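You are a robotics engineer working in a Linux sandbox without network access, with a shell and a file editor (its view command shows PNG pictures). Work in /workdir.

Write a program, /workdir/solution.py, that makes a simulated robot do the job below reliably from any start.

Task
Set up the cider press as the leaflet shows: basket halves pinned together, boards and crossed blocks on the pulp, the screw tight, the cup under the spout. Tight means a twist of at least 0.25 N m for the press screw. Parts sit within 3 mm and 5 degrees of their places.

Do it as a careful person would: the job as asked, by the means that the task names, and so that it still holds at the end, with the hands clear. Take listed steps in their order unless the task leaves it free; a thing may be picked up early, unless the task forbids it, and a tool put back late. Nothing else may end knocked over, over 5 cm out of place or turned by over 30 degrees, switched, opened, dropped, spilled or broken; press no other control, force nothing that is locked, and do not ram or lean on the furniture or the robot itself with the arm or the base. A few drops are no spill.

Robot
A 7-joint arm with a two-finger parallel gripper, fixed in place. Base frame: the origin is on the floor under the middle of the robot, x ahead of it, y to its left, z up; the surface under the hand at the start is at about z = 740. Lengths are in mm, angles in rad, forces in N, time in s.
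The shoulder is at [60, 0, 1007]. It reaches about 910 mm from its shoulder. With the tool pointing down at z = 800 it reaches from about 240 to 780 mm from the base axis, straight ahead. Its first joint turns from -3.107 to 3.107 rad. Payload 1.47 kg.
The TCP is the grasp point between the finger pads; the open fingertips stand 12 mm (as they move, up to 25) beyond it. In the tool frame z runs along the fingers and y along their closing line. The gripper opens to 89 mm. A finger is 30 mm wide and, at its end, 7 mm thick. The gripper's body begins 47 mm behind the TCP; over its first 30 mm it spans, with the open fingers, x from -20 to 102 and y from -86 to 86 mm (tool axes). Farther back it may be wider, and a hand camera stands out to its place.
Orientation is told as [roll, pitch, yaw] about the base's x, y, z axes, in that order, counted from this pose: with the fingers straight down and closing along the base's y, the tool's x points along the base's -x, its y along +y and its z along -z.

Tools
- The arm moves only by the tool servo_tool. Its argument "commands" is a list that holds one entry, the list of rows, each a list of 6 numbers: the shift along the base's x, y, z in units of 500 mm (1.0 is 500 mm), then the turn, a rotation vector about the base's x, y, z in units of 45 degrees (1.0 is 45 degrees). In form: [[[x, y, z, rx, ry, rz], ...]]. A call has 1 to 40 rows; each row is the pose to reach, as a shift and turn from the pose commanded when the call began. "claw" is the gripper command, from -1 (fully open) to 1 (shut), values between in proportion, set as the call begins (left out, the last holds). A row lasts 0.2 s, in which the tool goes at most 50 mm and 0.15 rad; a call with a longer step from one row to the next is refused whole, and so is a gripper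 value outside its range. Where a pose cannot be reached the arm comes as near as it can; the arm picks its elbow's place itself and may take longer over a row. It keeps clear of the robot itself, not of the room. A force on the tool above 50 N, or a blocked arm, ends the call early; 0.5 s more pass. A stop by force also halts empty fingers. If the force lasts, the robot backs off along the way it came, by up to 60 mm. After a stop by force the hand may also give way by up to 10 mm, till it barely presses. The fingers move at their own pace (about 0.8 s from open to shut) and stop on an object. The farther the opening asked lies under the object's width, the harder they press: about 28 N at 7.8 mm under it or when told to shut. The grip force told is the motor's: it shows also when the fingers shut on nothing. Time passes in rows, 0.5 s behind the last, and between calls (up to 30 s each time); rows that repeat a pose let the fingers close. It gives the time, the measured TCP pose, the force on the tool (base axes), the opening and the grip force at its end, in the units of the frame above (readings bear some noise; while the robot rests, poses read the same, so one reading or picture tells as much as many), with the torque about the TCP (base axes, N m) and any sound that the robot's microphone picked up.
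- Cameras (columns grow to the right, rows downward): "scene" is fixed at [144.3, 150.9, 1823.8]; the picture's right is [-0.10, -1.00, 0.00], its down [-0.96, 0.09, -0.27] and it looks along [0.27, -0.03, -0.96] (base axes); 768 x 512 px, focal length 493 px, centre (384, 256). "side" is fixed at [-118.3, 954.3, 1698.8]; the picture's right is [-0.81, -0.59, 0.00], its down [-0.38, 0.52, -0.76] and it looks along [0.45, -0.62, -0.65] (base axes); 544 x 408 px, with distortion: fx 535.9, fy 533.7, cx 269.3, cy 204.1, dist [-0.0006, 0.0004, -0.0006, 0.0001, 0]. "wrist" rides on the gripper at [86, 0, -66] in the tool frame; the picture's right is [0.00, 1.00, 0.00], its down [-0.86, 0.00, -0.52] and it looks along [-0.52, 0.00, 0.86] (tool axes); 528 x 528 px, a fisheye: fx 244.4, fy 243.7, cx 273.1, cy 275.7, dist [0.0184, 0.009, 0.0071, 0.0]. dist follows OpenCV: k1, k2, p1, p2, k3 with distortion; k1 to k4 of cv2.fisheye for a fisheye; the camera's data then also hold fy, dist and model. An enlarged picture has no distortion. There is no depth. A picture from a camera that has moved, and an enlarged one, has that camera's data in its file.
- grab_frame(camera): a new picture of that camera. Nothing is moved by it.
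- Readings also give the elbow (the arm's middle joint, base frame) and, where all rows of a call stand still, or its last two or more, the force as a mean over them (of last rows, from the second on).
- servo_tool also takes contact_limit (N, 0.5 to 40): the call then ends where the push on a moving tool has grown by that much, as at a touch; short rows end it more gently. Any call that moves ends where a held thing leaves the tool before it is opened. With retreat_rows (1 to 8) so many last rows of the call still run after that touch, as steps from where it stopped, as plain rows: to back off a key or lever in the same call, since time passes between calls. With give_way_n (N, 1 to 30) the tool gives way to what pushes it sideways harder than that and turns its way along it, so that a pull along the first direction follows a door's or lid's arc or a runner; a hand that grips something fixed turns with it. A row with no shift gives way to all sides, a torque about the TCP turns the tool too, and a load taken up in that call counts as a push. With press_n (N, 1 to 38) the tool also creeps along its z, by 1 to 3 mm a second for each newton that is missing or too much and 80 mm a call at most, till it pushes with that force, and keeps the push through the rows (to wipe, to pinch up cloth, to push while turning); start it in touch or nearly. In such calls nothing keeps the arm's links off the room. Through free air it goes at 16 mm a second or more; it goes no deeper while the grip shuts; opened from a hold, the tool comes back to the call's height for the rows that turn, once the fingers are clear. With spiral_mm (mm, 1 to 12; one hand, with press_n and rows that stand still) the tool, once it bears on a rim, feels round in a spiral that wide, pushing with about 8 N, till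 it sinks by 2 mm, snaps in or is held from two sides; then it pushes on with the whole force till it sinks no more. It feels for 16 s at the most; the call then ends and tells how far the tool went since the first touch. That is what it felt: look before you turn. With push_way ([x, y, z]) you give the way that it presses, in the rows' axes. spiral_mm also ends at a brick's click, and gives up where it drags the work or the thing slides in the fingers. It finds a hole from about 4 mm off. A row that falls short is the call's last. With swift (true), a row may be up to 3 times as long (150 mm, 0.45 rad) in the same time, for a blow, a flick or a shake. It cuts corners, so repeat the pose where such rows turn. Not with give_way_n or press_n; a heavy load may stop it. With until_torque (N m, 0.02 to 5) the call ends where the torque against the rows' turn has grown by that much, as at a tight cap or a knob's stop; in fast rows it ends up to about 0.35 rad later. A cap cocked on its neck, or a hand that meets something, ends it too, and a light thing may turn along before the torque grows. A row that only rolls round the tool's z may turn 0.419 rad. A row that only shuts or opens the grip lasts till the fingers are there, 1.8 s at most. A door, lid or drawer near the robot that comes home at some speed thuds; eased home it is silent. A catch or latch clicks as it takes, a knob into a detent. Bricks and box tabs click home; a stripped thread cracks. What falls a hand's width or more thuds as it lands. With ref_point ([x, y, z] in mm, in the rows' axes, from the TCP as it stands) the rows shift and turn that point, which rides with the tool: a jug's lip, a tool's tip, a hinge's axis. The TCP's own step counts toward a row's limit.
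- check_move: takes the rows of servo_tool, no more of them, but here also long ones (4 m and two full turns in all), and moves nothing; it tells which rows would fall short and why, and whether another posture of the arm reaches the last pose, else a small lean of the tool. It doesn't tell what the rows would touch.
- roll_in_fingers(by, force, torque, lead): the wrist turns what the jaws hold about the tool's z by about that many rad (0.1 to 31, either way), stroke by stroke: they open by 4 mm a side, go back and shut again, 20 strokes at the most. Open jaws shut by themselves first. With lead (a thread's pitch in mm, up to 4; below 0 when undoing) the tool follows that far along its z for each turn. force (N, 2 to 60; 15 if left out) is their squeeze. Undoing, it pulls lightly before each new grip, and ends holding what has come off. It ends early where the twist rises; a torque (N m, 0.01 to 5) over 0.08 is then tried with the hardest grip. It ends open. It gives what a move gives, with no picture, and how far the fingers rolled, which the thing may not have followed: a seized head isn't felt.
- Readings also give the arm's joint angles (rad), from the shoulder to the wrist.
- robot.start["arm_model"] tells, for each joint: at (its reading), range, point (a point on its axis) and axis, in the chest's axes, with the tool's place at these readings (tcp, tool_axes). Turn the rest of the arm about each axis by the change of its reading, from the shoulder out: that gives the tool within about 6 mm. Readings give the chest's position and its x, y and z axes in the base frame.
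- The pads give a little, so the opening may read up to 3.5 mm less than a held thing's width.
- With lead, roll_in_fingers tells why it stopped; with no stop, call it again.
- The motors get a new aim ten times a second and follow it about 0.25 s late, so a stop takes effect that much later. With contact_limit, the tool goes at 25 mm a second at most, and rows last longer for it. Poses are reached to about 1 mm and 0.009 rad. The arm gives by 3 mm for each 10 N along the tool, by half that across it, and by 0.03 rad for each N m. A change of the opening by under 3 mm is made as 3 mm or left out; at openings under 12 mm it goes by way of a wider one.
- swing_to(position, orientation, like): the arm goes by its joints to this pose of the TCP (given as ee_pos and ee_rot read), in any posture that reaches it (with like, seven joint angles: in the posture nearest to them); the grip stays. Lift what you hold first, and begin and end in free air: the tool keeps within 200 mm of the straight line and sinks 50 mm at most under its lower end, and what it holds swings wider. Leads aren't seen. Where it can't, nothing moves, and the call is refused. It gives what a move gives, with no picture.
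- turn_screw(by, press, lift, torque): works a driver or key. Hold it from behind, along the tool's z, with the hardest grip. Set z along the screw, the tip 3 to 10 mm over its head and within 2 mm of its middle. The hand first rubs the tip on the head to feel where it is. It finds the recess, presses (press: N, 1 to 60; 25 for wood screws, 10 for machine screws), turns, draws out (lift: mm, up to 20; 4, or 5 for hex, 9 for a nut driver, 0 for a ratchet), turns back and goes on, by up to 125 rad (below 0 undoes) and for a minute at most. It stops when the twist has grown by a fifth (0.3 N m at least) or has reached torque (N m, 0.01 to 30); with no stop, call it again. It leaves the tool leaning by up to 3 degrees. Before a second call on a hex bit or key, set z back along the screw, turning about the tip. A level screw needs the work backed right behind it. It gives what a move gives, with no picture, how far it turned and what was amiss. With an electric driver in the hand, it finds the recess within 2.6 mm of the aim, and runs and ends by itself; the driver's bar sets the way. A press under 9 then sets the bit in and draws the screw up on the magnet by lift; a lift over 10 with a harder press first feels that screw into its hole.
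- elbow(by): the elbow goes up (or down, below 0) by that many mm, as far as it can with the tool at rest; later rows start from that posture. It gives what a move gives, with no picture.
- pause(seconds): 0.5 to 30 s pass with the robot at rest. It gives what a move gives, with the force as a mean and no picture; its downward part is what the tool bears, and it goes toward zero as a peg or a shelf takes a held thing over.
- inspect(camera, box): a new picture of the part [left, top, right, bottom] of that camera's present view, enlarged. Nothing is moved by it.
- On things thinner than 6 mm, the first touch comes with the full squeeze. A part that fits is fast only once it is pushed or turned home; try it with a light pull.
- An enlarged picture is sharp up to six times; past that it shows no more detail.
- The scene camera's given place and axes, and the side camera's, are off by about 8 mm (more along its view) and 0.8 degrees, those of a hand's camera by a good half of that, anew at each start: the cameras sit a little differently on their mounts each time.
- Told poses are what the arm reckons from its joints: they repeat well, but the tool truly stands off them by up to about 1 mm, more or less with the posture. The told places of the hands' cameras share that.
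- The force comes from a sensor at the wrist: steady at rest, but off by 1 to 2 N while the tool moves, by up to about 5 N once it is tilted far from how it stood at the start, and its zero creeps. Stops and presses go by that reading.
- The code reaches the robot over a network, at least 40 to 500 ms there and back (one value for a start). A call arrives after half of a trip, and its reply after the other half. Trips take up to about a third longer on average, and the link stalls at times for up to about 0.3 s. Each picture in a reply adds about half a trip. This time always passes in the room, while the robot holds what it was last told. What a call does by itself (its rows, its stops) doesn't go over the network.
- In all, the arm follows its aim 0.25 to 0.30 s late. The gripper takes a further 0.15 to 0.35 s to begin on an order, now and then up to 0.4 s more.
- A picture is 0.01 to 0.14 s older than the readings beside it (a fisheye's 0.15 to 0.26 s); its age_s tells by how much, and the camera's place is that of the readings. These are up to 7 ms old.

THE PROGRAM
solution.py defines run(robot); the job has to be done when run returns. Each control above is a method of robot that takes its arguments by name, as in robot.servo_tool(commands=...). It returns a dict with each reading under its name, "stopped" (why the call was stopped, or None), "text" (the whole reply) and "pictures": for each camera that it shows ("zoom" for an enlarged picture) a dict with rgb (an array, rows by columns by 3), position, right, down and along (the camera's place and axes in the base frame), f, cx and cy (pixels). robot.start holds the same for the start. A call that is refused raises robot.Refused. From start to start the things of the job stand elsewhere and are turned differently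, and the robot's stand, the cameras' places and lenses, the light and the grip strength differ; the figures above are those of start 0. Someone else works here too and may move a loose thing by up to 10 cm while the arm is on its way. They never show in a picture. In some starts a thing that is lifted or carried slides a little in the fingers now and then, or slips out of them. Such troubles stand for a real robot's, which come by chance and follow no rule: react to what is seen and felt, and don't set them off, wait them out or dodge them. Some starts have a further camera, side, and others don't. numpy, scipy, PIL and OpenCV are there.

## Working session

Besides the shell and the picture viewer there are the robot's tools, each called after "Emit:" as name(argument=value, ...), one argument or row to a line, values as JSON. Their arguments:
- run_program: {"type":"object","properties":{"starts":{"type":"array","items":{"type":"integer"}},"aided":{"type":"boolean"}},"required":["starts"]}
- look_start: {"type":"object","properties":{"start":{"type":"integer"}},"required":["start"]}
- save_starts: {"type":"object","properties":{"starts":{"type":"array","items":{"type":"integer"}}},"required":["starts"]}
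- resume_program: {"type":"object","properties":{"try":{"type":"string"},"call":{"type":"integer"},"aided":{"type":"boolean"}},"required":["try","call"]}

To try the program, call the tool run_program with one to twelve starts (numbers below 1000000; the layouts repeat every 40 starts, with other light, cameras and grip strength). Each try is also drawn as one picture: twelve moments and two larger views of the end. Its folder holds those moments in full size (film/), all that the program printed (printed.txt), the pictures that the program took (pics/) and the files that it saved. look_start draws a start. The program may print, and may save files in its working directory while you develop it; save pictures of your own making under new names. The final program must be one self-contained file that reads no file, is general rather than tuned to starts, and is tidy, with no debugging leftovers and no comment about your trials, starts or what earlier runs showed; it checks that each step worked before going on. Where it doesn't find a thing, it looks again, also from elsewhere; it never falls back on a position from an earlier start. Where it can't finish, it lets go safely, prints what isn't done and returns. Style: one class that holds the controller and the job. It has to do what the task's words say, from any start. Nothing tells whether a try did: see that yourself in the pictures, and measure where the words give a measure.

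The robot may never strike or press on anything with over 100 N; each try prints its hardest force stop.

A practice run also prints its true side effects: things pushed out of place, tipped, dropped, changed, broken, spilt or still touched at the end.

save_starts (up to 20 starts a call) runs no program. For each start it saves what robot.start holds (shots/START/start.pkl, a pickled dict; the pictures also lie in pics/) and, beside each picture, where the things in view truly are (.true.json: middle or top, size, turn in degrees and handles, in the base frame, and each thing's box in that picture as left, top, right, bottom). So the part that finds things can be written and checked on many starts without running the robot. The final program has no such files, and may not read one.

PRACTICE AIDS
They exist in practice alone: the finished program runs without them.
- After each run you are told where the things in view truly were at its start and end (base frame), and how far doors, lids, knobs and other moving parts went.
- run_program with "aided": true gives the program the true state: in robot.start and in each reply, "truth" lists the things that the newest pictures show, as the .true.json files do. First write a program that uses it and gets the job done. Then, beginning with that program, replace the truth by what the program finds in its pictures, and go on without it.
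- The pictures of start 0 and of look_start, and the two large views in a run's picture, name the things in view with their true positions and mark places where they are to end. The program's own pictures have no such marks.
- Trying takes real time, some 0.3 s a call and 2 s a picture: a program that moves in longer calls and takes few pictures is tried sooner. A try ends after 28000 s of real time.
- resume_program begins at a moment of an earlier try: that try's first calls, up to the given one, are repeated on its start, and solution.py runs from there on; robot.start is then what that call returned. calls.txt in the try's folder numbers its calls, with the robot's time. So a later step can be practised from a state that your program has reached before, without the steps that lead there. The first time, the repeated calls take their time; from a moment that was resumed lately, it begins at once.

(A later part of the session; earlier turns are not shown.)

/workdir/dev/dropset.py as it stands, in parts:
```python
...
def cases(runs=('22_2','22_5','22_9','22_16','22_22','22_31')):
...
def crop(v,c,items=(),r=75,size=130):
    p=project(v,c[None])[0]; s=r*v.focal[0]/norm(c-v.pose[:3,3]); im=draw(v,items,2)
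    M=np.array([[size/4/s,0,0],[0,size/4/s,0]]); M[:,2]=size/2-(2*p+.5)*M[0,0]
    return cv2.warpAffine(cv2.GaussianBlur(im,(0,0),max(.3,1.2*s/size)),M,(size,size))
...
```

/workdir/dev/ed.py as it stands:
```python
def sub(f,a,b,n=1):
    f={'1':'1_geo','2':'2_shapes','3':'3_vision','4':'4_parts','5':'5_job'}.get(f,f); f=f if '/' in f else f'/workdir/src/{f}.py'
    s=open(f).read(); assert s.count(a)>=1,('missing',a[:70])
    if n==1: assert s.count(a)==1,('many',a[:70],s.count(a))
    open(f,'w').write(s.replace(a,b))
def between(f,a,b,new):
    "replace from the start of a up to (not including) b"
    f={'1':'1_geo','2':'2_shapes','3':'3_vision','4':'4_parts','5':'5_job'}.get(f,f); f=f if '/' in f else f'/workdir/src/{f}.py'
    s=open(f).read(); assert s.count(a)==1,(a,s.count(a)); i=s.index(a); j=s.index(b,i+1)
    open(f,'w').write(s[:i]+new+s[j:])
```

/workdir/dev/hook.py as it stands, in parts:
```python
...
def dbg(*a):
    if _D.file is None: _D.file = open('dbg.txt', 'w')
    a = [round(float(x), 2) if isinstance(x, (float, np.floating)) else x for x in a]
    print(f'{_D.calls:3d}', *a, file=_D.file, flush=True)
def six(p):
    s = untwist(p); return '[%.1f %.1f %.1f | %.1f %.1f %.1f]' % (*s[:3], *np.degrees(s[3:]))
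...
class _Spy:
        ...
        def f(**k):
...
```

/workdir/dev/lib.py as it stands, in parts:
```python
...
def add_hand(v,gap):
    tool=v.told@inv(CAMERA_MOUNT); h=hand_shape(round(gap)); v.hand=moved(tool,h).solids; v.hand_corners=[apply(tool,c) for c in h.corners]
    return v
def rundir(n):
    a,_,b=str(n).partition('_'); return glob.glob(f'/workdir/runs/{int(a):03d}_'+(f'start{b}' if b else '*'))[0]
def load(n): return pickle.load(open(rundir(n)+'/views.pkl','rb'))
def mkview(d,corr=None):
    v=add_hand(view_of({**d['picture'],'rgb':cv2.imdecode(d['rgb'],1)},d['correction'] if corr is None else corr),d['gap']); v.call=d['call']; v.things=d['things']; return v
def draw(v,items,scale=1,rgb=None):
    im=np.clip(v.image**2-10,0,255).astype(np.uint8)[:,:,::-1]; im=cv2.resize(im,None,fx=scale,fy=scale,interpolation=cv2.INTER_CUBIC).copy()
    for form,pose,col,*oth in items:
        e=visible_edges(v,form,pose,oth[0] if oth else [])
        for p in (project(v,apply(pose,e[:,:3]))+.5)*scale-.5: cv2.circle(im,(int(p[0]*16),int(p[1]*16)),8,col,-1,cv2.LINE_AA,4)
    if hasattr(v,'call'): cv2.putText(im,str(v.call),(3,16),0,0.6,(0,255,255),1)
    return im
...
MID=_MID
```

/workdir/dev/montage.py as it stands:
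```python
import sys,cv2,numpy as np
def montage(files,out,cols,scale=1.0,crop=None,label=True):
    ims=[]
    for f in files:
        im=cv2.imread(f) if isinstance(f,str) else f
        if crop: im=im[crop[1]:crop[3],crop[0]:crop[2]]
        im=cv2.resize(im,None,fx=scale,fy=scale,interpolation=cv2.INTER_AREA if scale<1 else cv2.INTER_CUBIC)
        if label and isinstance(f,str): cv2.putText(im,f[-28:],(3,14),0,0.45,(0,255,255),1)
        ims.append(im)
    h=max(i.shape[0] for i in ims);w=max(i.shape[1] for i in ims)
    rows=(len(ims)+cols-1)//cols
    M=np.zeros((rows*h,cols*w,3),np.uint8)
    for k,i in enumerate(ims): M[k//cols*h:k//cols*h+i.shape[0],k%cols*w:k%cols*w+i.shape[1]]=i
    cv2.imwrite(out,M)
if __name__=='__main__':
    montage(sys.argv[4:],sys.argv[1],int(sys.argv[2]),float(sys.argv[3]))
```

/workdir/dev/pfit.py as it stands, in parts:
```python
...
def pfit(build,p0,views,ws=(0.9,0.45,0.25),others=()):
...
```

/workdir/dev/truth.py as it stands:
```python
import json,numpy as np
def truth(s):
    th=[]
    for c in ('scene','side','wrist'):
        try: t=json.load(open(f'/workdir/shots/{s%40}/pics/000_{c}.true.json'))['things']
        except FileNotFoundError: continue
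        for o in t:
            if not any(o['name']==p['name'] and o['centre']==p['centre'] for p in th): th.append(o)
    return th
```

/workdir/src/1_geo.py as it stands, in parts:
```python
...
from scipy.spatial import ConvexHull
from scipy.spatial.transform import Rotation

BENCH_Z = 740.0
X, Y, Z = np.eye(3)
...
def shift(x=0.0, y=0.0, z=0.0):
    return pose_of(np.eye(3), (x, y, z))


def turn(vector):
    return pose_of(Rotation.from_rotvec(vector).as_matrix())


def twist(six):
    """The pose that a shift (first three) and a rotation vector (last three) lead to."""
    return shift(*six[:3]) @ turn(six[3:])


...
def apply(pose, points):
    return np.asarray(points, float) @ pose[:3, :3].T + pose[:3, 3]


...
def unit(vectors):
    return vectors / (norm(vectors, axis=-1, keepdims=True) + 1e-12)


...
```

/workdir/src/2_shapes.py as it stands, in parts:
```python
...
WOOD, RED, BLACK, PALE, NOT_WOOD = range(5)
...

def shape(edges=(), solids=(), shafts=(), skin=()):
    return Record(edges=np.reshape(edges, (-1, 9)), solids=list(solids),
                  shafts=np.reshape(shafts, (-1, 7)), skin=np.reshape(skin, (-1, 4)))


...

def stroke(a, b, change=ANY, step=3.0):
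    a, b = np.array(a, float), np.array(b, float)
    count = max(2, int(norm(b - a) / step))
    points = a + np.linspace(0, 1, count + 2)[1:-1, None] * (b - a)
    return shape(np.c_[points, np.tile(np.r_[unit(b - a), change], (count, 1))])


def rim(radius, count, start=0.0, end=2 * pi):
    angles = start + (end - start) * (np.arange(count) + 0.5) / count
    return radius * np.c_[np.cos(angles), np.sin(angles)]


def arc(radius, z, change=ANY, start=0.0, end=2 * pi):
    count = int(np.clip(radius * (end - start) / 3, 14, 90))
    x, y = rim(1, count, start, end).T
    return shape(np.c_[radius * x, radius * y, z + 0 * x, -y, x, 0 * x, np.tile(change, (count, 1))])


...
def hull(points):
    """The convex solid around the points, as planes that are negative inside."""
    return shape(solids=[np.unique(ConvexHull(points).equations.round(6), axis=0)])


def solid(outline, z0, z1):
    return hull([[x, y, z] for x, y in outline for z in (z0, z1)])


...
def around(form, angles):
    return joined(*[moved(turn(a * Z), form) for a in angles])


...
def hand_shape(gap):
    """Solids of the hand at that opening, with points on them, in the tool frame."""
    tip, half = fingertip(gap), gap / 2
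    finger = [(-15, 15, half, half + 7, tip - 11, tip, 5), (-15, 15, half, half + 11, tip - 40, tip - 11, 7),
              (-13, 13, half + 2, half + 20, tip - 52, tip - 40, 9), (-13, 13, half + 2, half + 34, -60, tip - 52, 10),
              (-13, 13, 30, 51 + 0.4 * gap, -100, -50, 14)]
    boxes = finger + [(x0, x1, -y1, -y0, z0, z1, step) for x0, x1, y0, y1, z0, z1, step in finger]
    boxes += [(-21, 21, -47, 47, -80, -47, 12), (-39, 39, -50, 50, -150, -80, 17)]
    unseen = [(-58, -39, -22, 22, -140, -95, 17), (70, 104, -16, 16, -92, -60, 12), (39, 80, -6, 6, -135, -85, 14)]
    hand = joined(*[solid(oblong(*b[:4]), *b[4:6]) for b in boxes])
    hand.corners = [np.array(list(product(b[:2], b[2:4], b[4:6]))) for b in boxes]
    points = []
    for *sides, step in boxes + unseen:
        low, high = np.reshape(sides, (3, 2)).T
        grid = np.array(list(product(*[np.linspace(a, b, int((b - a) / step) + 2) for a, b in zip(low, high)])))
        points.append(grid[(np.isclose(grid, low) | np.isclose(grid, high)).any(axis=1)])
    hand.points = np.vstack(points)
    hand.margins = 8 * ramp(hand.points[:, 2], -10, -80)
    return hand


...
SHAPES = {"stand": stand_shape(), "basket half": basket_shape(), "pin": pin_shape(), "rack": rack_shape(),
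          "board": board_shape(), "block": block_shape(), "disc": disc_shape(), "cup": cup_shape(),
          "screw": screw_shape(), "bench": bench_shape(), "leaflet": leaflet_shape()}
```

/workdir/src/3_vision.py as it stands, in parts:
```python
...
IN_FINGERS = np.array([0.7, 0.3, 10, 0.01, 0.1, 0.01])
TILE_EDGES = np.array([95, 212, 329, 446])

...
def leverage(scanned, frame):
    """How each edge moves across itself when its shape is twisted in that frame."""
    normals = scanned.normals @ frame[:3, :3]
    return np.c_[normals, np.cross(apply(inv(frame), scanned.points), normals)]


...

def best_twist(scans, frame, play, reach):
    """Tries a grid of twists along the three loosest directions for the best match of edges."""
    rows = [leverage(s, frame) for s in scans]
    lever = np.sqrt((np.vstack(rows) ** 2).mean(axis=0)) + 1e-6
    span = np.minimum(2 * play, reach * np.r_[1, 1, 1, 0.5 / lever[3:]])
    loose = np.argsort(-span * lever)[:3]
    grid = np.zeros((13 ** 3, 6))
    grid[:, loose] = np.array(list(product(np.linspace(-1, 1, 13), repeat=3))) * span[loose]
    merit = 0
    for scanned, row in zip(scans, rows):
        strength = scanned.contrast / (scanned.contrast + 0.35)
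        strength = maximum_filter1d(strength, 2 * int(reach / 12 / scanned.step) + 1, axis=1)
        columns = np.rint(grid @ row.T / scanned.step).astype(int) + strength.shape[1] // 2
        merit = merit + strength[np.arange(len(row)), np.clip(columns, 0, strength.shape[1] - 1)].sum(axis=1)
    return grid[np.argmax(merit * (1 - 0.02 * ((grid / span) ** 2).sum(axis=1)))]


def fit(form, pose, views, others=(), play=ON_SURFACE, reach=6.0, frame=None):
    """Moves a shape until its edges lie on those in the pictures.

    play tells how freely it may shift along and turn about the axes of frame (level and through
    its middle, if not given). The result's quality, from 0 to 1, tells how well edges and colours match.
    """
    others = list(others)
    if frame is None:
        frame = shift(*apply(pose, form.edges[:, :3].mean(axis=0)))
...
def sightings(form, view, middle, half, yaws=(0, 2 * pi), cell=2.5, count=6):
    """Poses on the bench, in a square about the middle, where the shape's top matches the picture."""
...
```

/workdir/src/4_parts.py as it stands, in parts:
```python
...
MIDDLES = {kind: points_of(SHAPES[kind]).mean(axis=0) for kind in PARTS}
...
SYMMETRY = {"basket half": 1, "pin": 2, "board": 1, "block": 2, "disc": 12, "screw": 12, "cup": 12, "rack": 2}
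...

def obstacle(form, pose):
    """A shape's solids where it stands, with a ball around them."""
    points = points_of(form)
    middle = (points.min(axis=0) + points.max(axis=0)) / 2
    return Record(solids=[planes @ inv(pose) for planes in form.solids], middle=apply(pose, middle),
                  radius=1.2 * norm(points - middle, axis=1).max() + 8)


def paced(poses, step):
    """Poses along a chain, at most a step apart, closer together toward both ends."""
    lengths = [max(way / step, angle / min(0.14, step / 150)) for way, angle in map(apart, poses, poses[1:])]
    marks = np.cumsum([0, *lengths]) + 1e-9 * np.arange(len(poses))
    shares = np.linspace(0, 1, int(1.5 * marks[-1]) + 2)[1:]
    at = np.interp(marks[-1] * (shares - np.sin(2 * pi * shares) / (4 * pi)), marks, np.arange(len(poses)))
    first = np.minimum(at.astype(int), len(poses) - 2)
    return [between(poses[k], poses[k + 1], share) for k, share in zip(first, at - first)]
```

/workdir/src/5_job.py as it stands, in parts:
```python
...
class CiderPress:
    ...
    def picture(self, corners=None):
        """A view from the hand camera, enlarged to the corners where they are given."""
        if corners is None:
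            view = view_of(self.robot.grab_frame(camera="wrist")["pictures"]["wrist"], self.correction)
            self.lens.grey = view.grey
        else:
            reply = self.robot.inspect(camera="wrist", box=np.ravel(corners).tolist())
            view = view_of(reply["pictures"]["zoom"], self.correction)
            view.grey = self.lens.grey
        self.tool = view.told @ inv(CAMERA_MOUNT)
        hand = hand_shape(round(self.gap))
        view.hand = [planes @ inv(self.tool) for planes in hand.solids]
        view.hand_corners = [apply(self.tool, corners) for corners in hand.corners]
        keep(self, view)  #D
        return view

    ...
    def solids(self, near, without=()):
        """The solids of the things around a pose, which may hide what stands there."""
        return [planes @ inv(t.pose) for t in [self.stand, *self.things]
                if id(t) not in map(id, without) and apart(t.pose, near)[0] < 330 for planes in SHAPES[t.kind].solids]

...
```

View /tmp/m1.png

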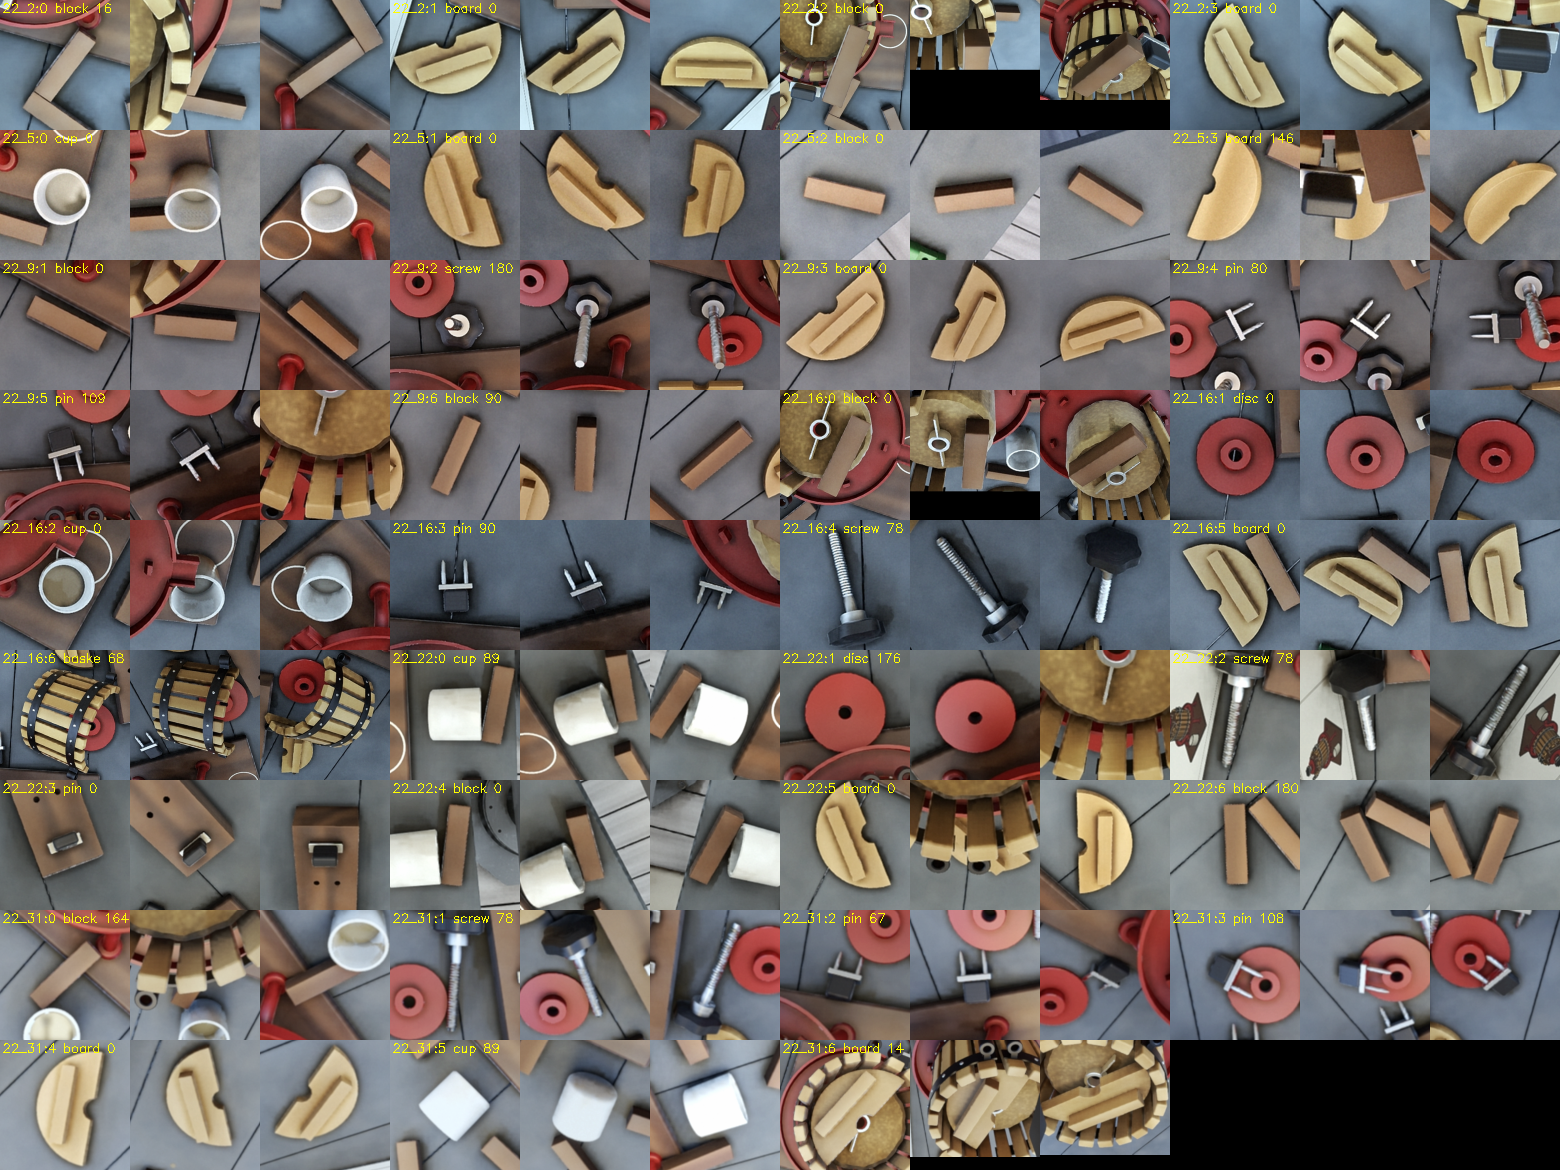

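```bash
cd /workdir/dev; python3 - <<'EOF1'
from ed import *
between('2','def shape(edges','def stroke(','''def shape(edges=(), solids=(), shafts=(), skin=(), corners=()):
    return Record(edges=np.reshape(edges, (-1, 9)), solids=list(solids), corners=np.reshape(corners, (-1, 3)),
                  shafts=np.reshape(shafts, (-1, 7)), skin=np.reshape(skin, (-1, 4)))


def joined(*shapes):
    return shape(np.vstack([s.edges for s in shapes]), [b for s in shapes for b in s.solids],
                 *[np.vstack([getattr(s, name) for s in shapes]) for name in ("shafts", "skin", "corners")])


def moved(pose, form):
    rotation, e, s = pose[:3, :3], form.edges, form.shafts
    return shape(np.c_[apply(pose, e[:, :3]), e[:, 3:6] @ rotation.T, e[:, 6:]],
                 [planes @ inv(pose) for planes in form.solids],
                 np.c_[apply(pose, s[:, :3]), apply(pose, s[:, 3:6]), s[:, 6]],
                 np.c_[apply(pose, form.skin[:, :3]), form.skin[:, 3]], apply(pose, form.corners))


def points_of(form):
    return np.vstack([form.edges[:, :3], form.shafts[:, :6].reshape(-1, 3)])


''')
sub('2','''    return shape(solids=[np.unique(ConvexHull(points).equations.round(6), axis=0)])''','''    convex = ConvexHull(points)
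    return shape(solids=[np.unique(convex.equations.round(6), axis=0)], corners=convex.points[convex.vertices])''')
sub('2','hand.corners = [','hand.boxes = [')
sub('5','for corners in hand.corners]','for corners in hand.boxes]')
sub('/workdir/dev/lib.py','for c in h.corners]','for c in h.boxes]')
between('4','def obstacle(','def paced(','''def obstacle(form, pose):
    """A shape's solids where it stands, with a ball around them."""
    middle = (form.corners.min(axis=0) + form.corners.max(axis=0)) / 2
    return Record(solids=[planes @ inv(pose) for planes in form.solids], middle=apply(pose, middle),
                  radius=1.1 * norm(form.corners - middle, axis=1).max())


def resting(kind, up):
    """The pose in which a thing lies over the origin on the plane z = 0, with that direction of its own up."""
    pose = turn(-np.arccos(np.clip(up[2], -1, 1)) * Y) @ turn(-np.arctan2(up[1], up[0]) * Z)
    return shift(*-apply(pose, MIDDLES[kind])[:2], -apply(pose, SHAPES[kind].corners)[:, 2].min()) @ pose


def directions(kind):
    """Directions in a thing's frame, spread over all the ways in which it can be tipped."""
    ups = []
    for tilt in np.linspace(0, pi, 11):
        count = 1 if SYMMETRY[kind] > 2 else max(1, 2 * round(10 * np.sin(tilt) / SYMMETRY[kind]))
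        ups += [(turn(2 * pi * k / count / SYMMETRY[kind] * Z) @ turn(tilt * Y))[:3, 2] for k in range(count)]
    return ups


''')
EOF1
cat > /tmp/f.py <<'EOF1'
import sys; sys.path.insert(0,'/workdir/dev'); from dropset import *
ANYHOW=np.array([30,30,30,.3,.3,.3])
def identify(job,kind,views,point,heights):
    form=SHAPES[kind]; bare=shape(form.edges,form.solids,form.shafts,form.skin[form.skin[:,3]!=NOT_WOOD],form.corners); others=job.solids(shift(*point))
    t0=time.time(); H=[]
    for up,h in product(directions(kind),heights):
        rest=shift(z=h)@resting(kind,up)
        H+=[p@rest for p in sightings(moved(rest,bare),views[0],point,45,cell=3,count=2)]
    t1=time.time()
    F=[fit(bare,p,views,others,ANYHOW,9) for p in H]; F.sort(key=lambda f:-f.quality); t2=time.time()
    G=[fit(bare,f.pose,views,others,ANYHOW,4) for f in F[:12]]; G.sort(key=lambda f:-f.quality)
    return G,(len(H),round(t1-t0),round(t2-t1))
rng=np.random.default_rng(0)
for i,c in enumerate(cases()):
    pt=np.r_[c.centre[:2]+rng.uniform(-20,20,2),740]
    if i%2!=int(sys.argv[1]) or c.name in('22_22:3',) or (c.tilt==0 and c.centre[2]<760 and i%3): continue
    G,info=identify(c.job,c.kind,c.views,pt,[6] if c.centre[2]<820 else [90,170])
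    e=lambda g:(round(norm(apply(g.pose,MID[c.kind])-c.centre),1),round(np.degrees(np.arccos(g.pose[2,2].clip(-1,1)))))
    print(c.name,c.kind,c.tilt,info,[(round(float(g.quality),2),g.count,*map(float,e(g))) for g in G[:1]],'good',sum(e(g)[0]<3 for g in G),'best bad',[round(float(g.quality),2) for g in G if e(g)[0]>=3][:1],flush=True)
EOF1
cd ..; export OMP_NUM_THREADS=1; (timeout 550 python3 /tmp/f.py 0 > /tmp/f0.txt 2>&1 &); timeout 550 python3 /tmp/f.py 1 > /tmp/f1.txt 2>&1; sleep 20; cat /tmp/f0.txt /tmp/f1.txt
```

```text
22_2:0 block 16 (136, 4, 3) [(0.96, 244, 1.6, 17.0)] good 5 best bad [0.84]
22_2:2 block 0 (272, 7, 4) [(0.72, 46, 91.4, 121.0)] good 0 best bad [0.72]
22_5:0 cup 0 (22, 1, 1) [(0.83, 517, 1.9, 2.0)] good 2 best bad [0.54]
22_5:2 block 0 (89, 4, 2) [(0.99, 317, 1.0, 179.0)] good 2 best bad [0.68]
22_9:5 pin 109 (136, 3, 5) [(0.92, 329, 3.2, 91.0)] good 1 best bad [0.92]
22_16:0 block 0 (272, 7, 4) [(0.78, 29, 91.2, 90.0)] good 0 best bad [0.78]
22_16:2 cup 0 (21, 1, 1) [(0.69, 426, 2.1, 2.0)] good 2 best bad [0.56]
22_16:4 screw 78 (22, 1, 1) [(0.54, 546, 6.8, 82.0)] good 0 best bad [0.54]
22_16:6 basket half 68 (260, 37, 20) [(0.7, 1521, 0.7, 68.0)] good 4 best bad [0.38]
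22_22:1 disc 176 (22, 1, 1) [(0.71, 305, 4.5, 178.0)] good 0 best bad [0.71]
22_2:3 board 0 (251, 12, 8) [(0.88, 639, 2.0, 1.0)] good 1 best bad [0.67]
22_5:3 board 146 (260, 12, 8) [(0.73, 411, 1.3, 146.0)] good 1 best bad [0.57]
22_9:2 screw 180 (22, 1, 1) [(0.77, 592, 1.5, 180.0)] good 1 best bad [0.43]
22_9:4 pin 80 (136, 3, 6) [(0.57, 421, 14.3, 101.0)] good 0 best bad [0.57]
22_9:6 block 90 (136, 4, 3) [(0.94, 327, 1.2, 90.0)] good 6 best bad [0.72]
22_16:1 disc 0 (19, 1, 1) [(0.96, 603, 0.4, 0.0)] good 1 best bad [0.54]
22_16:3 pin 90 (136, 2, 5) [(0.91, 437, 0.5, 89.0)] good 1 best bad [0.75]
22_22:0 cup 89 (22, 1, 1) [(0.5, 504, 3.6, 90.0)] good 0 best bad [0.5]
22_22:2 screw 78 (22, 1, 1) [(0.41, 606, 66.8, 176.0)] good 0 best bad [0.41]
22_22:6 block 180 (136, 3, 3) [(0.81, 317, 50.4, 180.0)] good 3 best bad [0.81]
22_31:1 screw 78 (22, 1, 1) [(0.6, 546, 1.7, 79.0)] good 1 best bad [0.37]
22_31:3 pin 108 (136, 2, 5) [(0.7, 431, 2.0, 110.0)] good 3 best bad [0.56]
22_31:5 cup 89 (22, 1, 1) [(0.46, 524, 5.4, 87.0)] good 1 best bad [0.46]
```

```bash
cd /workdir/dev; python3 - <<'EOF1'
from ed import *
between('3','def best_twist(','def fit(','''def best_twist(scans, frame, play, reach):
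    """Tries many twists for the best match of edges, then ever closer ones around the best."""
    rows = [leverage(s, frame) for s in scans]
    lever = np.sqrt((np.vstack(rows) ** 2).mean(axis=0)) + 1e-6
    span = np.minimum(2 * play, reach * np.r_[1, 1, 1, 0.5 / lever[3:]])
    spacing = 2200 ** (-1 / max(3, np.sum(span * lever > 1)))
    shares = 2 * SCATTER - 1
    while True:
        merit = 0
        for scanned, row in zip(scans, rows):
            strength = scanned.contrast / (scanned.contrast + 0.35)
            strength = maximum_filter1d(strength, 2 * int(1.1 * spacing * reach / scanned.step) + 1, axis=1)
            columns = np.rint(shares * span @ row.T / scanned.step).astype(int) + strength.shape[1] // 2
            merit = merit + strength[np.arange(len(row)), np.clip(columns, 0, strength.shape[1] - 1)].sum(axis=1)
        best = shares[np.argsort(-merit * (1 - 0.02 * (shares ** 2).sum(axis=1)))[:22]]
        if spacing < 0.1:
            return best[0] * span
        shares = np.repeat(best, 100, axis=0) + spacing * (3 * SCATTER - 1.5)
        spacing *= 0.6


''')
sub('3','TILE_EDGES =','''ANYHOW = np.array([30, 30, 30, 0.3, 0.3, 0.3])
SCATTER = qmc.Halton(6, seed=0).random(2200)
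TILE_EDGES =''')
sub('1','from scipy.spatial.transform import Rotation\n','from scipy.spatial.transform import Rotation\nfrom scipy.stats import qmc\n')
EOF1
cat > /tmp/f.py <<'EOF1'
import sys; sys.path.insert(0,'/workdir/dev'); from dropset import *
def identify(job,kind,views,point,heights):
    form=SHAPES[kind]; bare=shape(form.edges,form.solids,form.shafts,form.skin[form.skin[:,3]!=NOT_WOOD],form.corners); others=job.solids(shift(*point))
    t0=time.time(); H=[]
    for up,h in product(directions(kind),heights):
        rest=shift(z=h)@resting(kind,up)
        H+=[p@rest for p in sightings(moved(rest,bare),views[0],point,45,cell=3,count=2)]
    t1=time.time(); key=lambda f:-(f.quality-.25)*f.count**.5
    F=[fit(bare,p,views,others,ANYHOW,9) for p in H]; t2=time.time()
    for n,reach in ((12,9),(6,6),(6,3)):
        F.sort(key=key); F+=[fit(bare,f.pose,views,others,ANYHOW,reach) for f in F[:n]]
    F.sort(key=key)
    return F,(len(H),round(t1-t0),round(t2-t1))
rng=np.random.default_rng(0); ims=[]
for i,c in enumerate(cases()):
    pt=np.r_[c.centre[:2]+rng.uniform(-20,20,2),740]
    if i%2!=int(sys.argv[1]) or c.name in('22_22:3',) or (c.tilt==0 and c.centre[2]<760 and i%3): continue
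    G,info=identify(c.job,c.kind,c.views,pt,[6] if c.centre[2]<820 else [90,170])
    e=lambda g:(round(norm(apply(g.pose,MID[c.kind])-c.centre),1),round(np.degrees(np.arccos(g.pose[2,2].clip(-1,1)))))
    print(c.name,c.kind,c.tilt,info,[(round(float(g.quality),2),g.count,*map(float,e(g))) for g in G[:1]],'good',sum(e(g)[0]<3 for g in G),'best bad',[round(float(g.quality),2) for g in G if e(g)[0]>=3][:1],flush=True)
    if e(G[0])[0]>2.5 or G[0].quality<.7:
        row=np.hstack([crop(v,c.centre,[(SHAPES[c.kind],G[0].pose,(0,255,0))],r=60,size=250) for v in c.views]); cv2.putText(row,c.name,(2,12),0,.5,(0,255,255),1); ims.append(row)
pickle.dump(ims,open(f'/tmp/ims{sys.argv[1]}.pkl','wb'))
EOF1
cat > /tmp/g.sh <<'EOF1'
cd /workdir; export OMP_NUM_THREADS=1; timeout 570 python3 /tmp/f.py 0 > /tmp/f0.txt 2>&1 & timeout 570 python3 /tmp/f.py 1 > /tmp/f1.txt 2>&1; wait; cat /tmp/f0.txt /tmp/f1.txt
python3 -c "
import pickle,cv2,numpy as np
ims=sum([pickle.load(open(f'/tmp/ims{k}.pkl','rb')) for k in (0,1)],[])[:10]
if len(ims)%2: ims.append(ims[0]*0)
cv2.imwrite('/tmp/m1.png',np.vstack([np.hstack(ims[i:i+2]) for i in range(0,len(ims),2)]))"
EOF1
bash /tmp/g.sh
```

```text
22_2:0 block 16 (136, 5, 5) [(0.96, 242, 1.6, 17.0)] good 44 best bad [0.82]
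22_2:2 block 0 (272, 11, 10) [(0.86, 267, 1.1, 179.0)] good 27 best bad [0.52]
22_5:0 cup 0 (22, 1, 2) [(0.83, 523, 1.0, 1.0)] good 19 best bad [0.59]
22_5:2 block 0 (89, 4, 2) [(0.99, 317, 1.0, 1.0)] good 38 best bad [0.65]
22_9:5 pin 109 (136, 3, 6) [(0.92, 327, 3.3, 92.0)] good 14 best bad [0.92]
22_16:0 block 0 (272, 7, 6) [(0.82, 307, 1.1, 178.0)] good 22 best bad [0.64]
22_16:2 cup 0 (21, 1, 1) [(0.81, 459, 0.4, 1.0)] good 18 best bad [0.53]
22_16:4 screw 78 (22, 1, 1) [(0.79, 554, 0.6, 77.0)] good 18 best bad [0.4]
22_16:6 basket half 68 (260, 39, 35) [(0.7, 1521, 0.7, 68.0)] good 24 best bad [0.63]
22_22:1 disc 176 (22, 1, 1) [(0.71, 280, 2.7, 175.0)] good 15 best bad [0.67]
22_31:0 block 164 (136, 4, 4) [(0.91, 214, 0.8, 17.0)] good 52 best bad [0.75]
22_31:2 pin 67 (136, 3, 7) [(0.71, 455, 1.5, 71.0)] good 29 best bad [0.59]
22_31:6 board 14 (520, 25, 20) [(0.8, 609, 0.6, 13.0)] good 19 best bad [0.77]
22_2:3 board 0 (251, 19, 18) [(0.89, 638, 2.1, 2.0)] good 27 best bad [0.68]
22_5:3 board 146 (260, 12, 12) [(0.74, 409, 1.0, 147.0)] good 19 best bad [0.57]
22_9:2 screw 180 (22, 1, 1) [(0.77, 591, 1.4, 180.0)] good 12 best bad [0.46]
22_9:4 pin 80 (136, 3, 8) [(0.67, 439, 2.6, 83.0)] good 13 best bad [0.63]
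22_9:6 block 90 (136, 4, 4) [(0.95, 324, 1.3, 90.0)] good 37 best bad [0.76]
22_16:1 disc 0 (19, 1, 1) [(0.97, 604, 0.5, 0.0)] good 14 best bad [0.88]
22_16:3 pin 90 (136, 3, 7) [(0.92, 438, 0.5, 89.0)] good 32 best bad [0.78]
22_22:0 cup 89 (22, 1, 1) [(0.66, 469, 2.4, 90.0)] good 7 best bad [0.6]
22_22:2 screw 78 (22, 1, 1) [(0.67, 556, 2.3, 79.0)] good 11 best bad [0.62]
22_22:6 block 180 (136, 4, 4) [(0.88, 317, 1.8, 170.0)] good 19 best bad [0.81]
22_31:1 screw 78 (22, 1, 1) [(0.64, 545, 0.7, 79.0)] good 18 best bad [0.35]
22_31:3 pin 108 (136, 3, 7) [(0.7, 431, 2.0, 110.0)] good 20 best bad [0.57]
22_31:5 cup 89 (22, 1, 1) [(0.53, 480, 3.5, 98.0)] good 12 best bad [0.53]
```

View /tmp/m1.png

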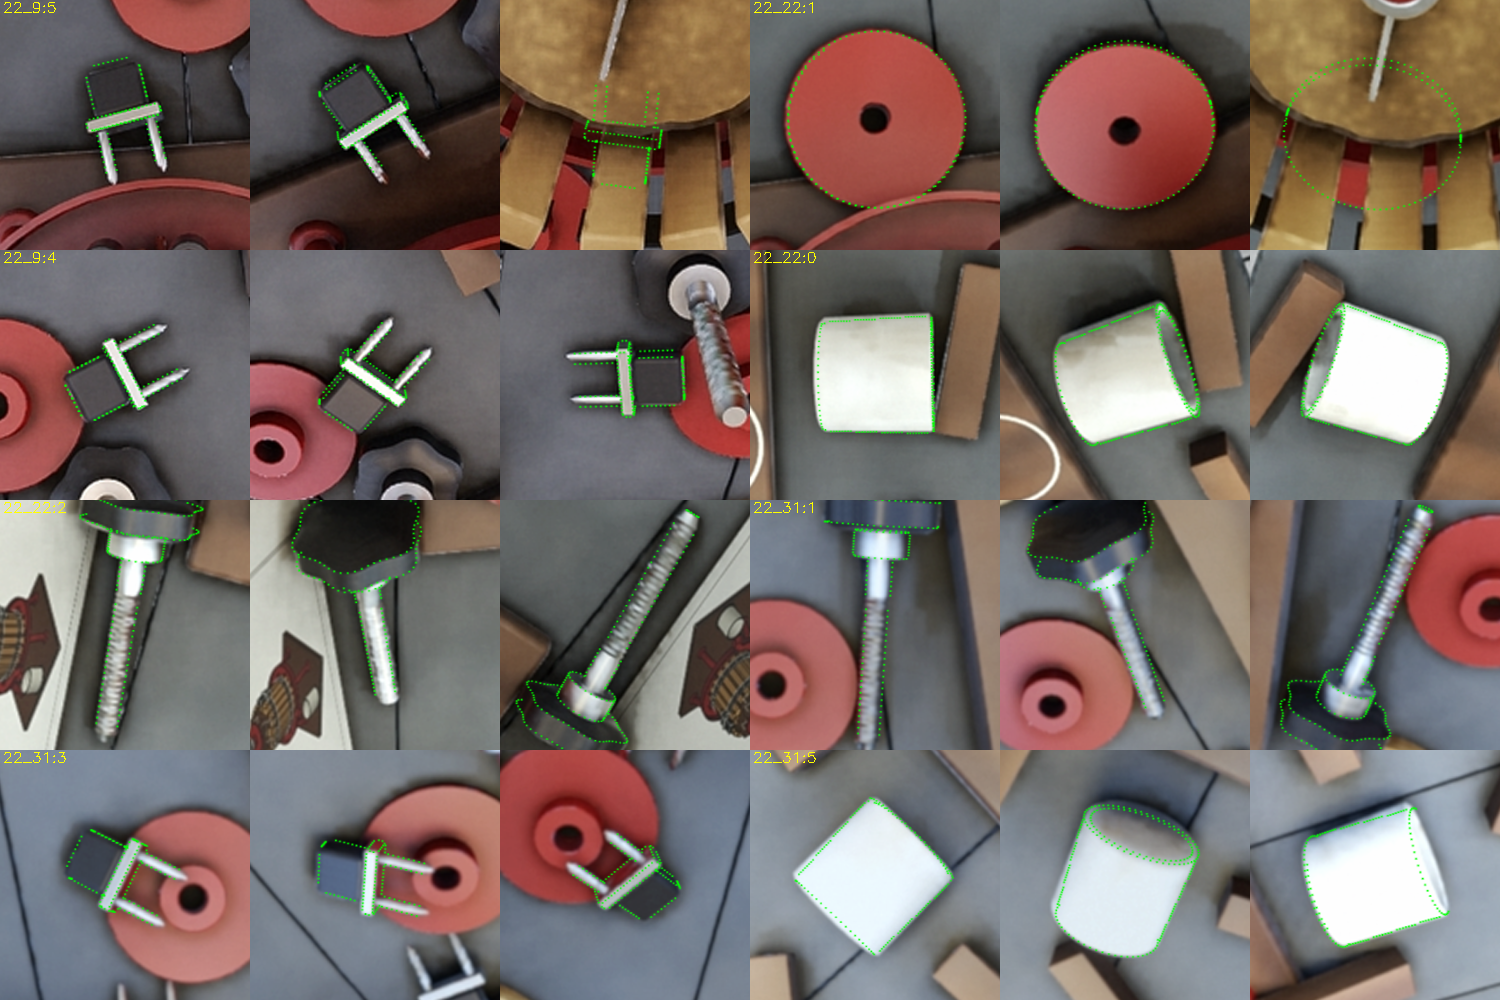

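```bash
cd /workdir; cat dev/pfit.py; cat > /tmp/c.py <<'EOF1'
import sys; sys.path.insert(0,'/workdir/dev'); from dropset import *
ims=[]
for c in cases(('22_22','22_31')):
    if c.kind!='cup': continue
    bare=SHAPES['cup']; rest=resting('cup',X); H=[p@rest for p in sightings(moved(rest,bare),c.views[0],c.centre,45,cell=3,count=4)]
    f=max((fit(bare,p,c.views,[],ANYHOW,6) for p in H),key=lambda f:f.quality); print(f.quality,f.pose[:3,2],apply(f.pose,MID['cup']),c.centre)
    ims.append(np.hstack([crop(v,c.centre,[(bare,f.pose,(0,0,255))],r=48,size=480) for v in c.views]))
cv2.imwrite('/tmp/m1.png',np.vstack(ims))
EOF1
python3 /tmp/c.py; grep -h -A8 '"juice cup"' shots/0/*scene.true.json shots/0/pics/*scene.true.json 2>/dev/null | tr -d ' \n' | cut -c1-300; python3 -c "
import sys; sys.path.insert(0,'dev'); from truth import truth
print([(o['name'],o.get('size')) for o in truth(0)][:16])"
```

```text
# parametric fit: build(params)->(shape,pose); views; maximises the contrast on the edges
import sys; sys.path.insert(0,'/workdir/dev'); from lib import *
from scipy.optimize import minimize
def score(build,p,views,w,others=()):
    form,pose=build(p); tot=[]
    for v in views:
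        e=visible_edges(v,form,pose,list(others))
        if len(e)<3: continue
        s=scan(v,e,pose,2.5*w); c=s.contrast/(s.contrast+.4); g=np.exp(-(s.offsets/w)**2); g/=g.sum()
        tot.append(c@g-0.6*c.mean(axis=1))
    return np.hstack(tot).mean()
def pfit(build,p0,views,ws=(0.9,0.45,0.25),others=()):
    k=list(p0); x=np.array([p0[a] for a in k],float); f=lambda x,w:-score(build,Record(**dict(zip(k,x))),views,w,others)
    for w in ws:
        best=f(x,w)
        for it in range(4):
            for i in range(len(x)):
                for d in (w*.7/(1+it),-w*.7/(1+it)):
                    for _ in range(4):
                        y=x.copy(); y[i]+=d; fy=f(y,w)
                        if fy<best: x,best=y,fy
                        else: break
        print(w,round(best,3),{a:round(float(b),2) for a,b in zip(k,x)},flush=True)
    return Record(**dict(zip(k,x)))
0.49619114141979426 [-1.    0.01  0.01] [287.22  32.46 769.35] [288.  33. 768.]
0.4326495748952129 [ 0.08 -1.   -0.06] [376.51 322.99 770.22] [377. 322. 768.]
{"time_s":0.0,"things":[{"name":"pressstand","centre":[441.0,106.0,824.0],"size":[220.0,280.0,169.0],"yaw":-90.0,"tilt":0,"foot_top_z":[740.0,909.0],"box":[340,182,448,317]},{"name":"baskethalf","centre":[553.0,370.0,795.0],"size":[180.0,71.0,110.0],"yaw":-90.0,"tilt":0,"foot_top_z":[740.0,850.0],"b
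[('press stand', [220.0, 280.0, 169.0]), ('basket half', [180.0, 71.0, 110.0]), ('pressing board', [120.0, 58.0, 26.0]), ('basket half', [180.0, 71.0, 110.0]), ('pressing board', [120.0, 58.0, 26.0]), ('pressing block', [22.0, 84.0, 20.0]), ('pressing block', [22.0, 84.0, 20.0]), ('pressing block', [22.0, 84.0, 20.0]), ('pressing block', [22.0, 84.0, 20.0]), ('thrust disc', [84.0, 84.0, 18.0]), ('locking pin', [12.0, 36.0, 56.0]), ('locking pin', [12.0, 36.0, 56.0]), ('juice cup', [56.0, 55.0, 52.0]), ('press screw', [54.0, 54.0, 123.0]), ('pin rack', [180.0, 70.0, 40.0])]
```

View /tmp/m1.png

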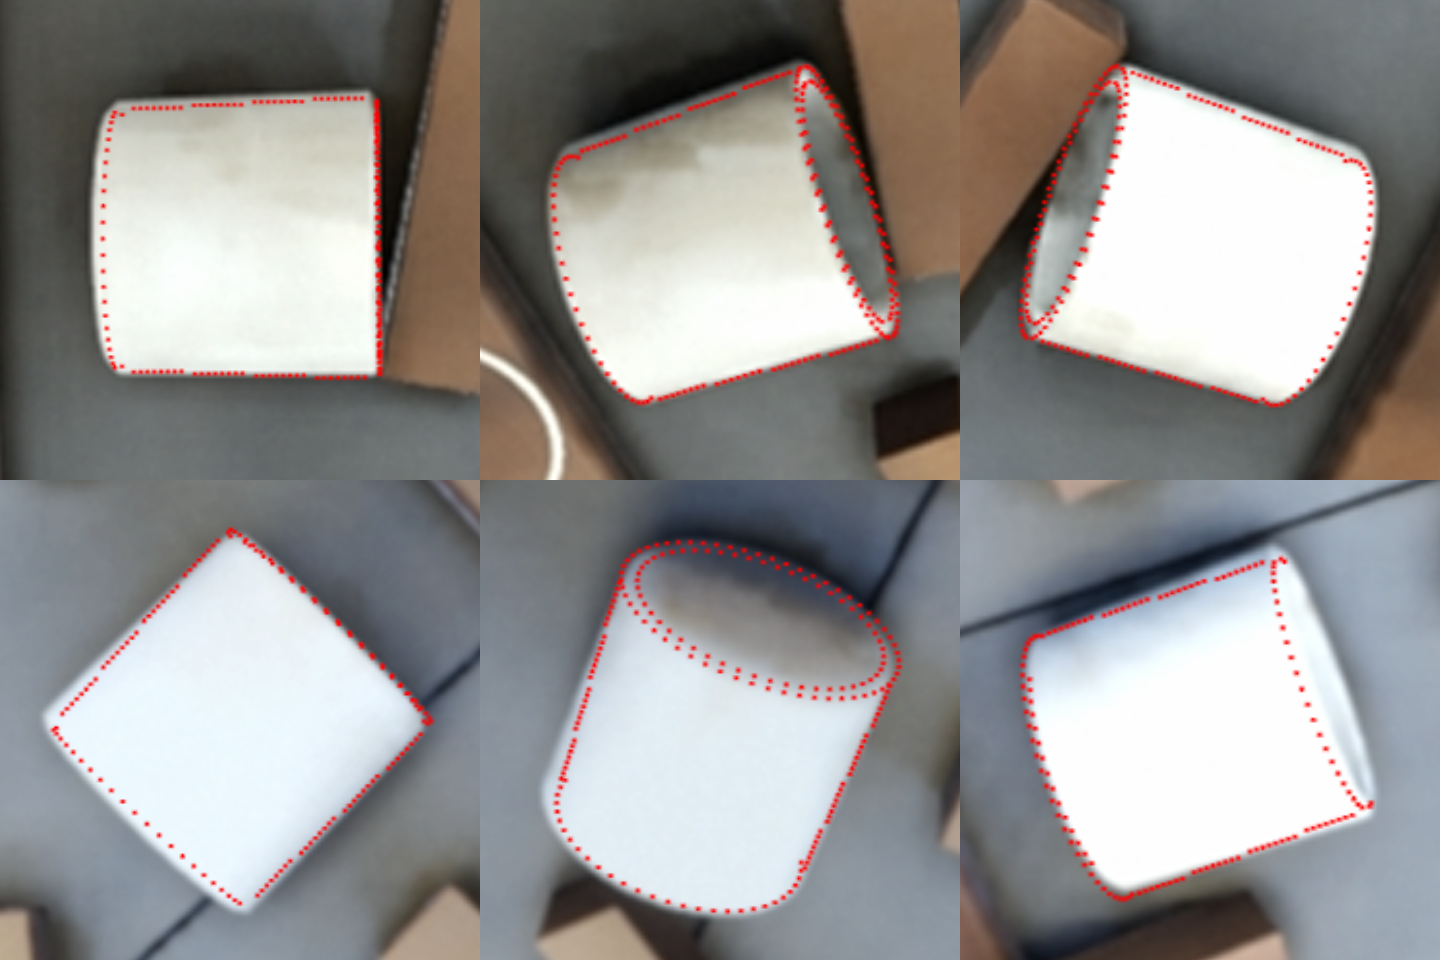

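```bash
cd /workdir; cat > /tmp/c.py <<'EOF1'
import sys; sys.path.insert(0,'/workdir/dev'); from dropset import *
from pfit import pfit
def cup(p):
    wall = around(hull([[r, y, z] for r, z in ((23, 0), (p.foot-1, 0), (24.8, 52), (p.top-.8, 52)) for y in (-4.6, 4.6)]), np.arange(18) * pi / 9)
    flanks = [[0, 0, z, 0, 0, z + 12, p.f0 + (p.f1-p.f0) * (z+6)/52] for z in (3, 15, 27, 39)]
    return joined(wall, solid(rim(25, 12), 0.5, 4), arc(p.foot, p.z0), arc(p.top, 52), arc(p.inner, 52), shape(shafts=flanks))
for c in cases(('22_22','22_31','22_5','22_16')):
    if c.kind!='cup': continue
    bare=SHAPES['cup']; rest=resting('cup',X) if c.tilt>5 else shift(z=16); H=[p@rest for p in sightings(moved(rest,bare),c.views[0],c.centre,45,cell=3,count=4)]
    oth=c.job.solids(shift(*c.centre)); P=dict(foot=26.8,z0=0.3,top=28,inner=25,f0=26.9,f1=28)
    f=max((fit(cup(Record(**P)),p,c.views,oth,ANYHOW,6) for p in H),key=lambda f:f.quality); print(f.quality,f.pose[:3,2],apply(f.pose,MID['cup']),c.centre)
    pfit(lambda p:(cup(p),f.pose@twist([p.x,p.y,p.z,p.a/40,p.b/40,0])),dict(P,x=0,y=0,z=0,a=0,b=0),c.views,(0.6,0.3),oth)
EOF1
export OMP_NUM_THREADS=1; python3 /tmp/c.py | grep -v "^0.6 "
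```

```text
0.7417734372197103 [-1.    0.    0.01] [286.76  32.21 767.29] [288.  33. 768.]
0.3 -0.402 {'foot': 26.27, 'z0': -0.29, 'top': 26.74, 'inner': 26.26, 'f0': 27.18, 'f1': 28.61, 'x': 0.39, 'y': 0.07, 'z': -0.56, 'a': 0.0, 'b': -0.68}
0.5986473590675253 [ 0.05 -1.   -0.06] [376.93 322.49 769.02] [377. 322. 768.]
0.3 -0.367 {'foot': 27.22, 'z0': -0.43, 'top': 26.81, 'inner': 26.79, 'f0': 28.42, 'f1': 27.58, 'x': -0.67, 'y': 0.07, 'z': 0.0, 'a': 0.0, 'b': 0.95}
0.7904435744982086 [-0.02  0.01  1.  ] [426.65 125.7  782.66] [425. 126. 782.]
0.3 -0.377 {'foot': 26.8, 'z0': -0.05, 'top': 28.11, 'inner': 24.63, 'f0': 27.53, 'f1': 28.0, 'x': 0.05, 'y': 0.1, 'z': -0.05, 'a': 0.0, 'b': 0.0}
0.7329056908420226 [-0. -0.  1.] [202.03 470.65 782.72] [202. 470. 782.]
0.3 -0.381 {'foot': 26.48, 'z0': 1.61, 'top': 28.07, 'inner': 24.53, 'f0': 27.11, 'f1': 28.14, 'x': -0.14, 'y': -0.05, 'z': 0.07, 'a': 0.0, 'b': 0.05}
```

```bash
cd /workdir; cat > /tmp/c.py <<'EOF1'
import sys; sys.path.insert(0,'/workdir/dev'); from dropset import *
def cup(foot,z0,top,inner,f0,f1,h):
    wall = around(hull([[r, y, z] for r, z in ((23, 0), (foot-.9, 0), (24.8, 52), (top-.8, 52)) for y in (-4.6, 4.6)]), np.arange(18) * pi / 9)
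    flanks = [[0, 0, z, 0, 0, z + 12, f0 + (f1-f0) * (z+6)/52] for z in (3, 15, 27, 39)]
    return joined(wall, solid(rim(25, 12), 0.5, 4), arc(foot,z0), arc(top, h), arc(inner, h), shape(shafts=flanks))
M={'old':SHAPES['cup'],'a':cup(26.6,.6,28,24.7,27.3,28,52.3),'b':cup(26.6,1.2,28,24.7,27,28,52.6),'c':cup(26.3,1.2,27.9,24.7,26.5,28,52.6)}
R={k:[] for k in M}
for s in (4,5,6,9,10):
    calls=[int(l.split()[0]) for l in open(rundir(f'21_{s}')+'/dbg.txt') if 'track cup' in l]
    for d in load(f'21_{s}'):
        if d['call'] in calls:
            o=[o for o in d['truth'] if o['name']=='juice cup'][0]; p=shift(*o['centre'][:2],o['centre'][2]-26); v=mkview(d); x=unit((p[:3,3]-v.pose[:3,3])*[1,1,0])
            if norm(v.pose[:3,3]-p[:3,3])>260 or o['centre'][2]>770: continue
            for k,f in M.items():
                g=fit(f,p,[v],[],np.array([30,30,.02,5e-5,5e-5,5e-5]),5); e=(g.pose-p)[:3,3]; R[k].append([g.edges,e@x,e@np.cross(Z,x)])
for k,r in R.items(): print(k,len(r),np.mean(r,0),np.std(r,0))
EOF1
export OMP_NUM_THREADS=1; python3 /tmp/c.py
```

```text
old 17 [ 0.78 -0.07  0.03] [0.08 0.67 0.65]
a 17 [0.94 0.36 0.08] [0.06 0.72 0.54]
b 17 [0.94 0.17 0.07] [0.06 0.66 0.54]
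c 17 [0.92 0.03 0.06] [0.06 0.63 0.53]
```

```bash
cd /workdir; export OMP_NUM_THREADS=1; for k in block board pin disc cup screw basket; do echo -n "$k: "; cat runs/02[12]*/dbg.txt | grep -A1 "track $k" | grep bias | awk '{print $3}' | sort -n | uniq -c | awk '{printf "%s x%s ",$2,$1}'; echo; done; grep -h "grip basket" runs/022_start9/dbg.txt | cut -c1-120; cat > /tmp/c.py <<'EOF1'
import sys; sys.path.insert(0,'/workdir/dev'); from lib import *
D={d['call']:d for d in load('22_9')}; ims=[]
for c in (48,51):
    d=D[c]; v=mkview(d); p=min([t[1] for t in D[51]['things'] if t[0]=='basket half'],key=lambda p:norm(p[:3,3]-v.pose[:3,3]))
    f=fit(SHAPES['basket half'],p,[v],[],ANYHOW,6); print(f.quality,six(inv(p)@f.pose),d['gap'],[(o['centre'],o['tilt']) for o in d['truth'] if o['name']=='basket half'])
    ims.append(draw(v,[(SHAPES['basket half'],p,(0,0,255))],1.3))
cv2.imwrite('/tmp/m1.png',np.hstack(ims))
EOF1
python3 /tmp/c.py
```

```text
block: 21.8 x6 21.9 x6 22.0 x25 
board: 13.9 x6 14.0 x18 14.1 x7 
pin: 11.8 x4 11.9 x6 12.0 x14 12.1 x4 
disc: 30.8 x1 31.3 x1 31.4 x2 31.6 x6 32.0 x3 
cup: 7.6 x1 8.0 x1 8.1 x1 8.4 x2 8.5 x2 8.8 x2 8.9 x1 54.7 x1 55.1 x1 55.2 x1 
screw: 11.6 x7 52.0 x2 52.4 x1 53.9 x2 54.0 x6 
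basket: 13.2 x17 13.3 x7 13.9 x1 14.0 x1 14.1 x2 
 41 grip basket half [31.6 -59.7 112.7 | 49.4 16.5 -135.6] 29 3.53 to [0.2 0.0 84.0 | 0.0 0.0 180.0] 
 59 grip basket half [31.6 59.7 112.7 | -49.4 16.5 135.6] 29 3.45 to [0.2 0.0 84.0 | 0.0 0.0 180.0] 
 78 grip basket half [34.1 -57.8 113.1 | 37.2 12.5 -138.8] 24 2.28 to [0.2 0.0 84.0 | 0.0 0.0 180.0] 
105 grip basket half [52.6 41.2 111.9 | -16.4 8.5 124.5] 24 2.02 to [-0.2 0.0 84.0 | 0.0 0.0 0.0] 
0.8392749314942172 [0.1 0.2 -0.6 | 0.1 -0.1 0.0] 28.9 [([262.0, 790.0, 795.0], 0), ([681.0, 409.0, 795.0], 0)]
0.8162679784989089 [-5.4 -3.8 0.7 | 0.4 0.6 5.0] 14.8 [([261.0, 786.0, 796.0], 1), ([681.0, 409.0, 795.0], 0)]
```

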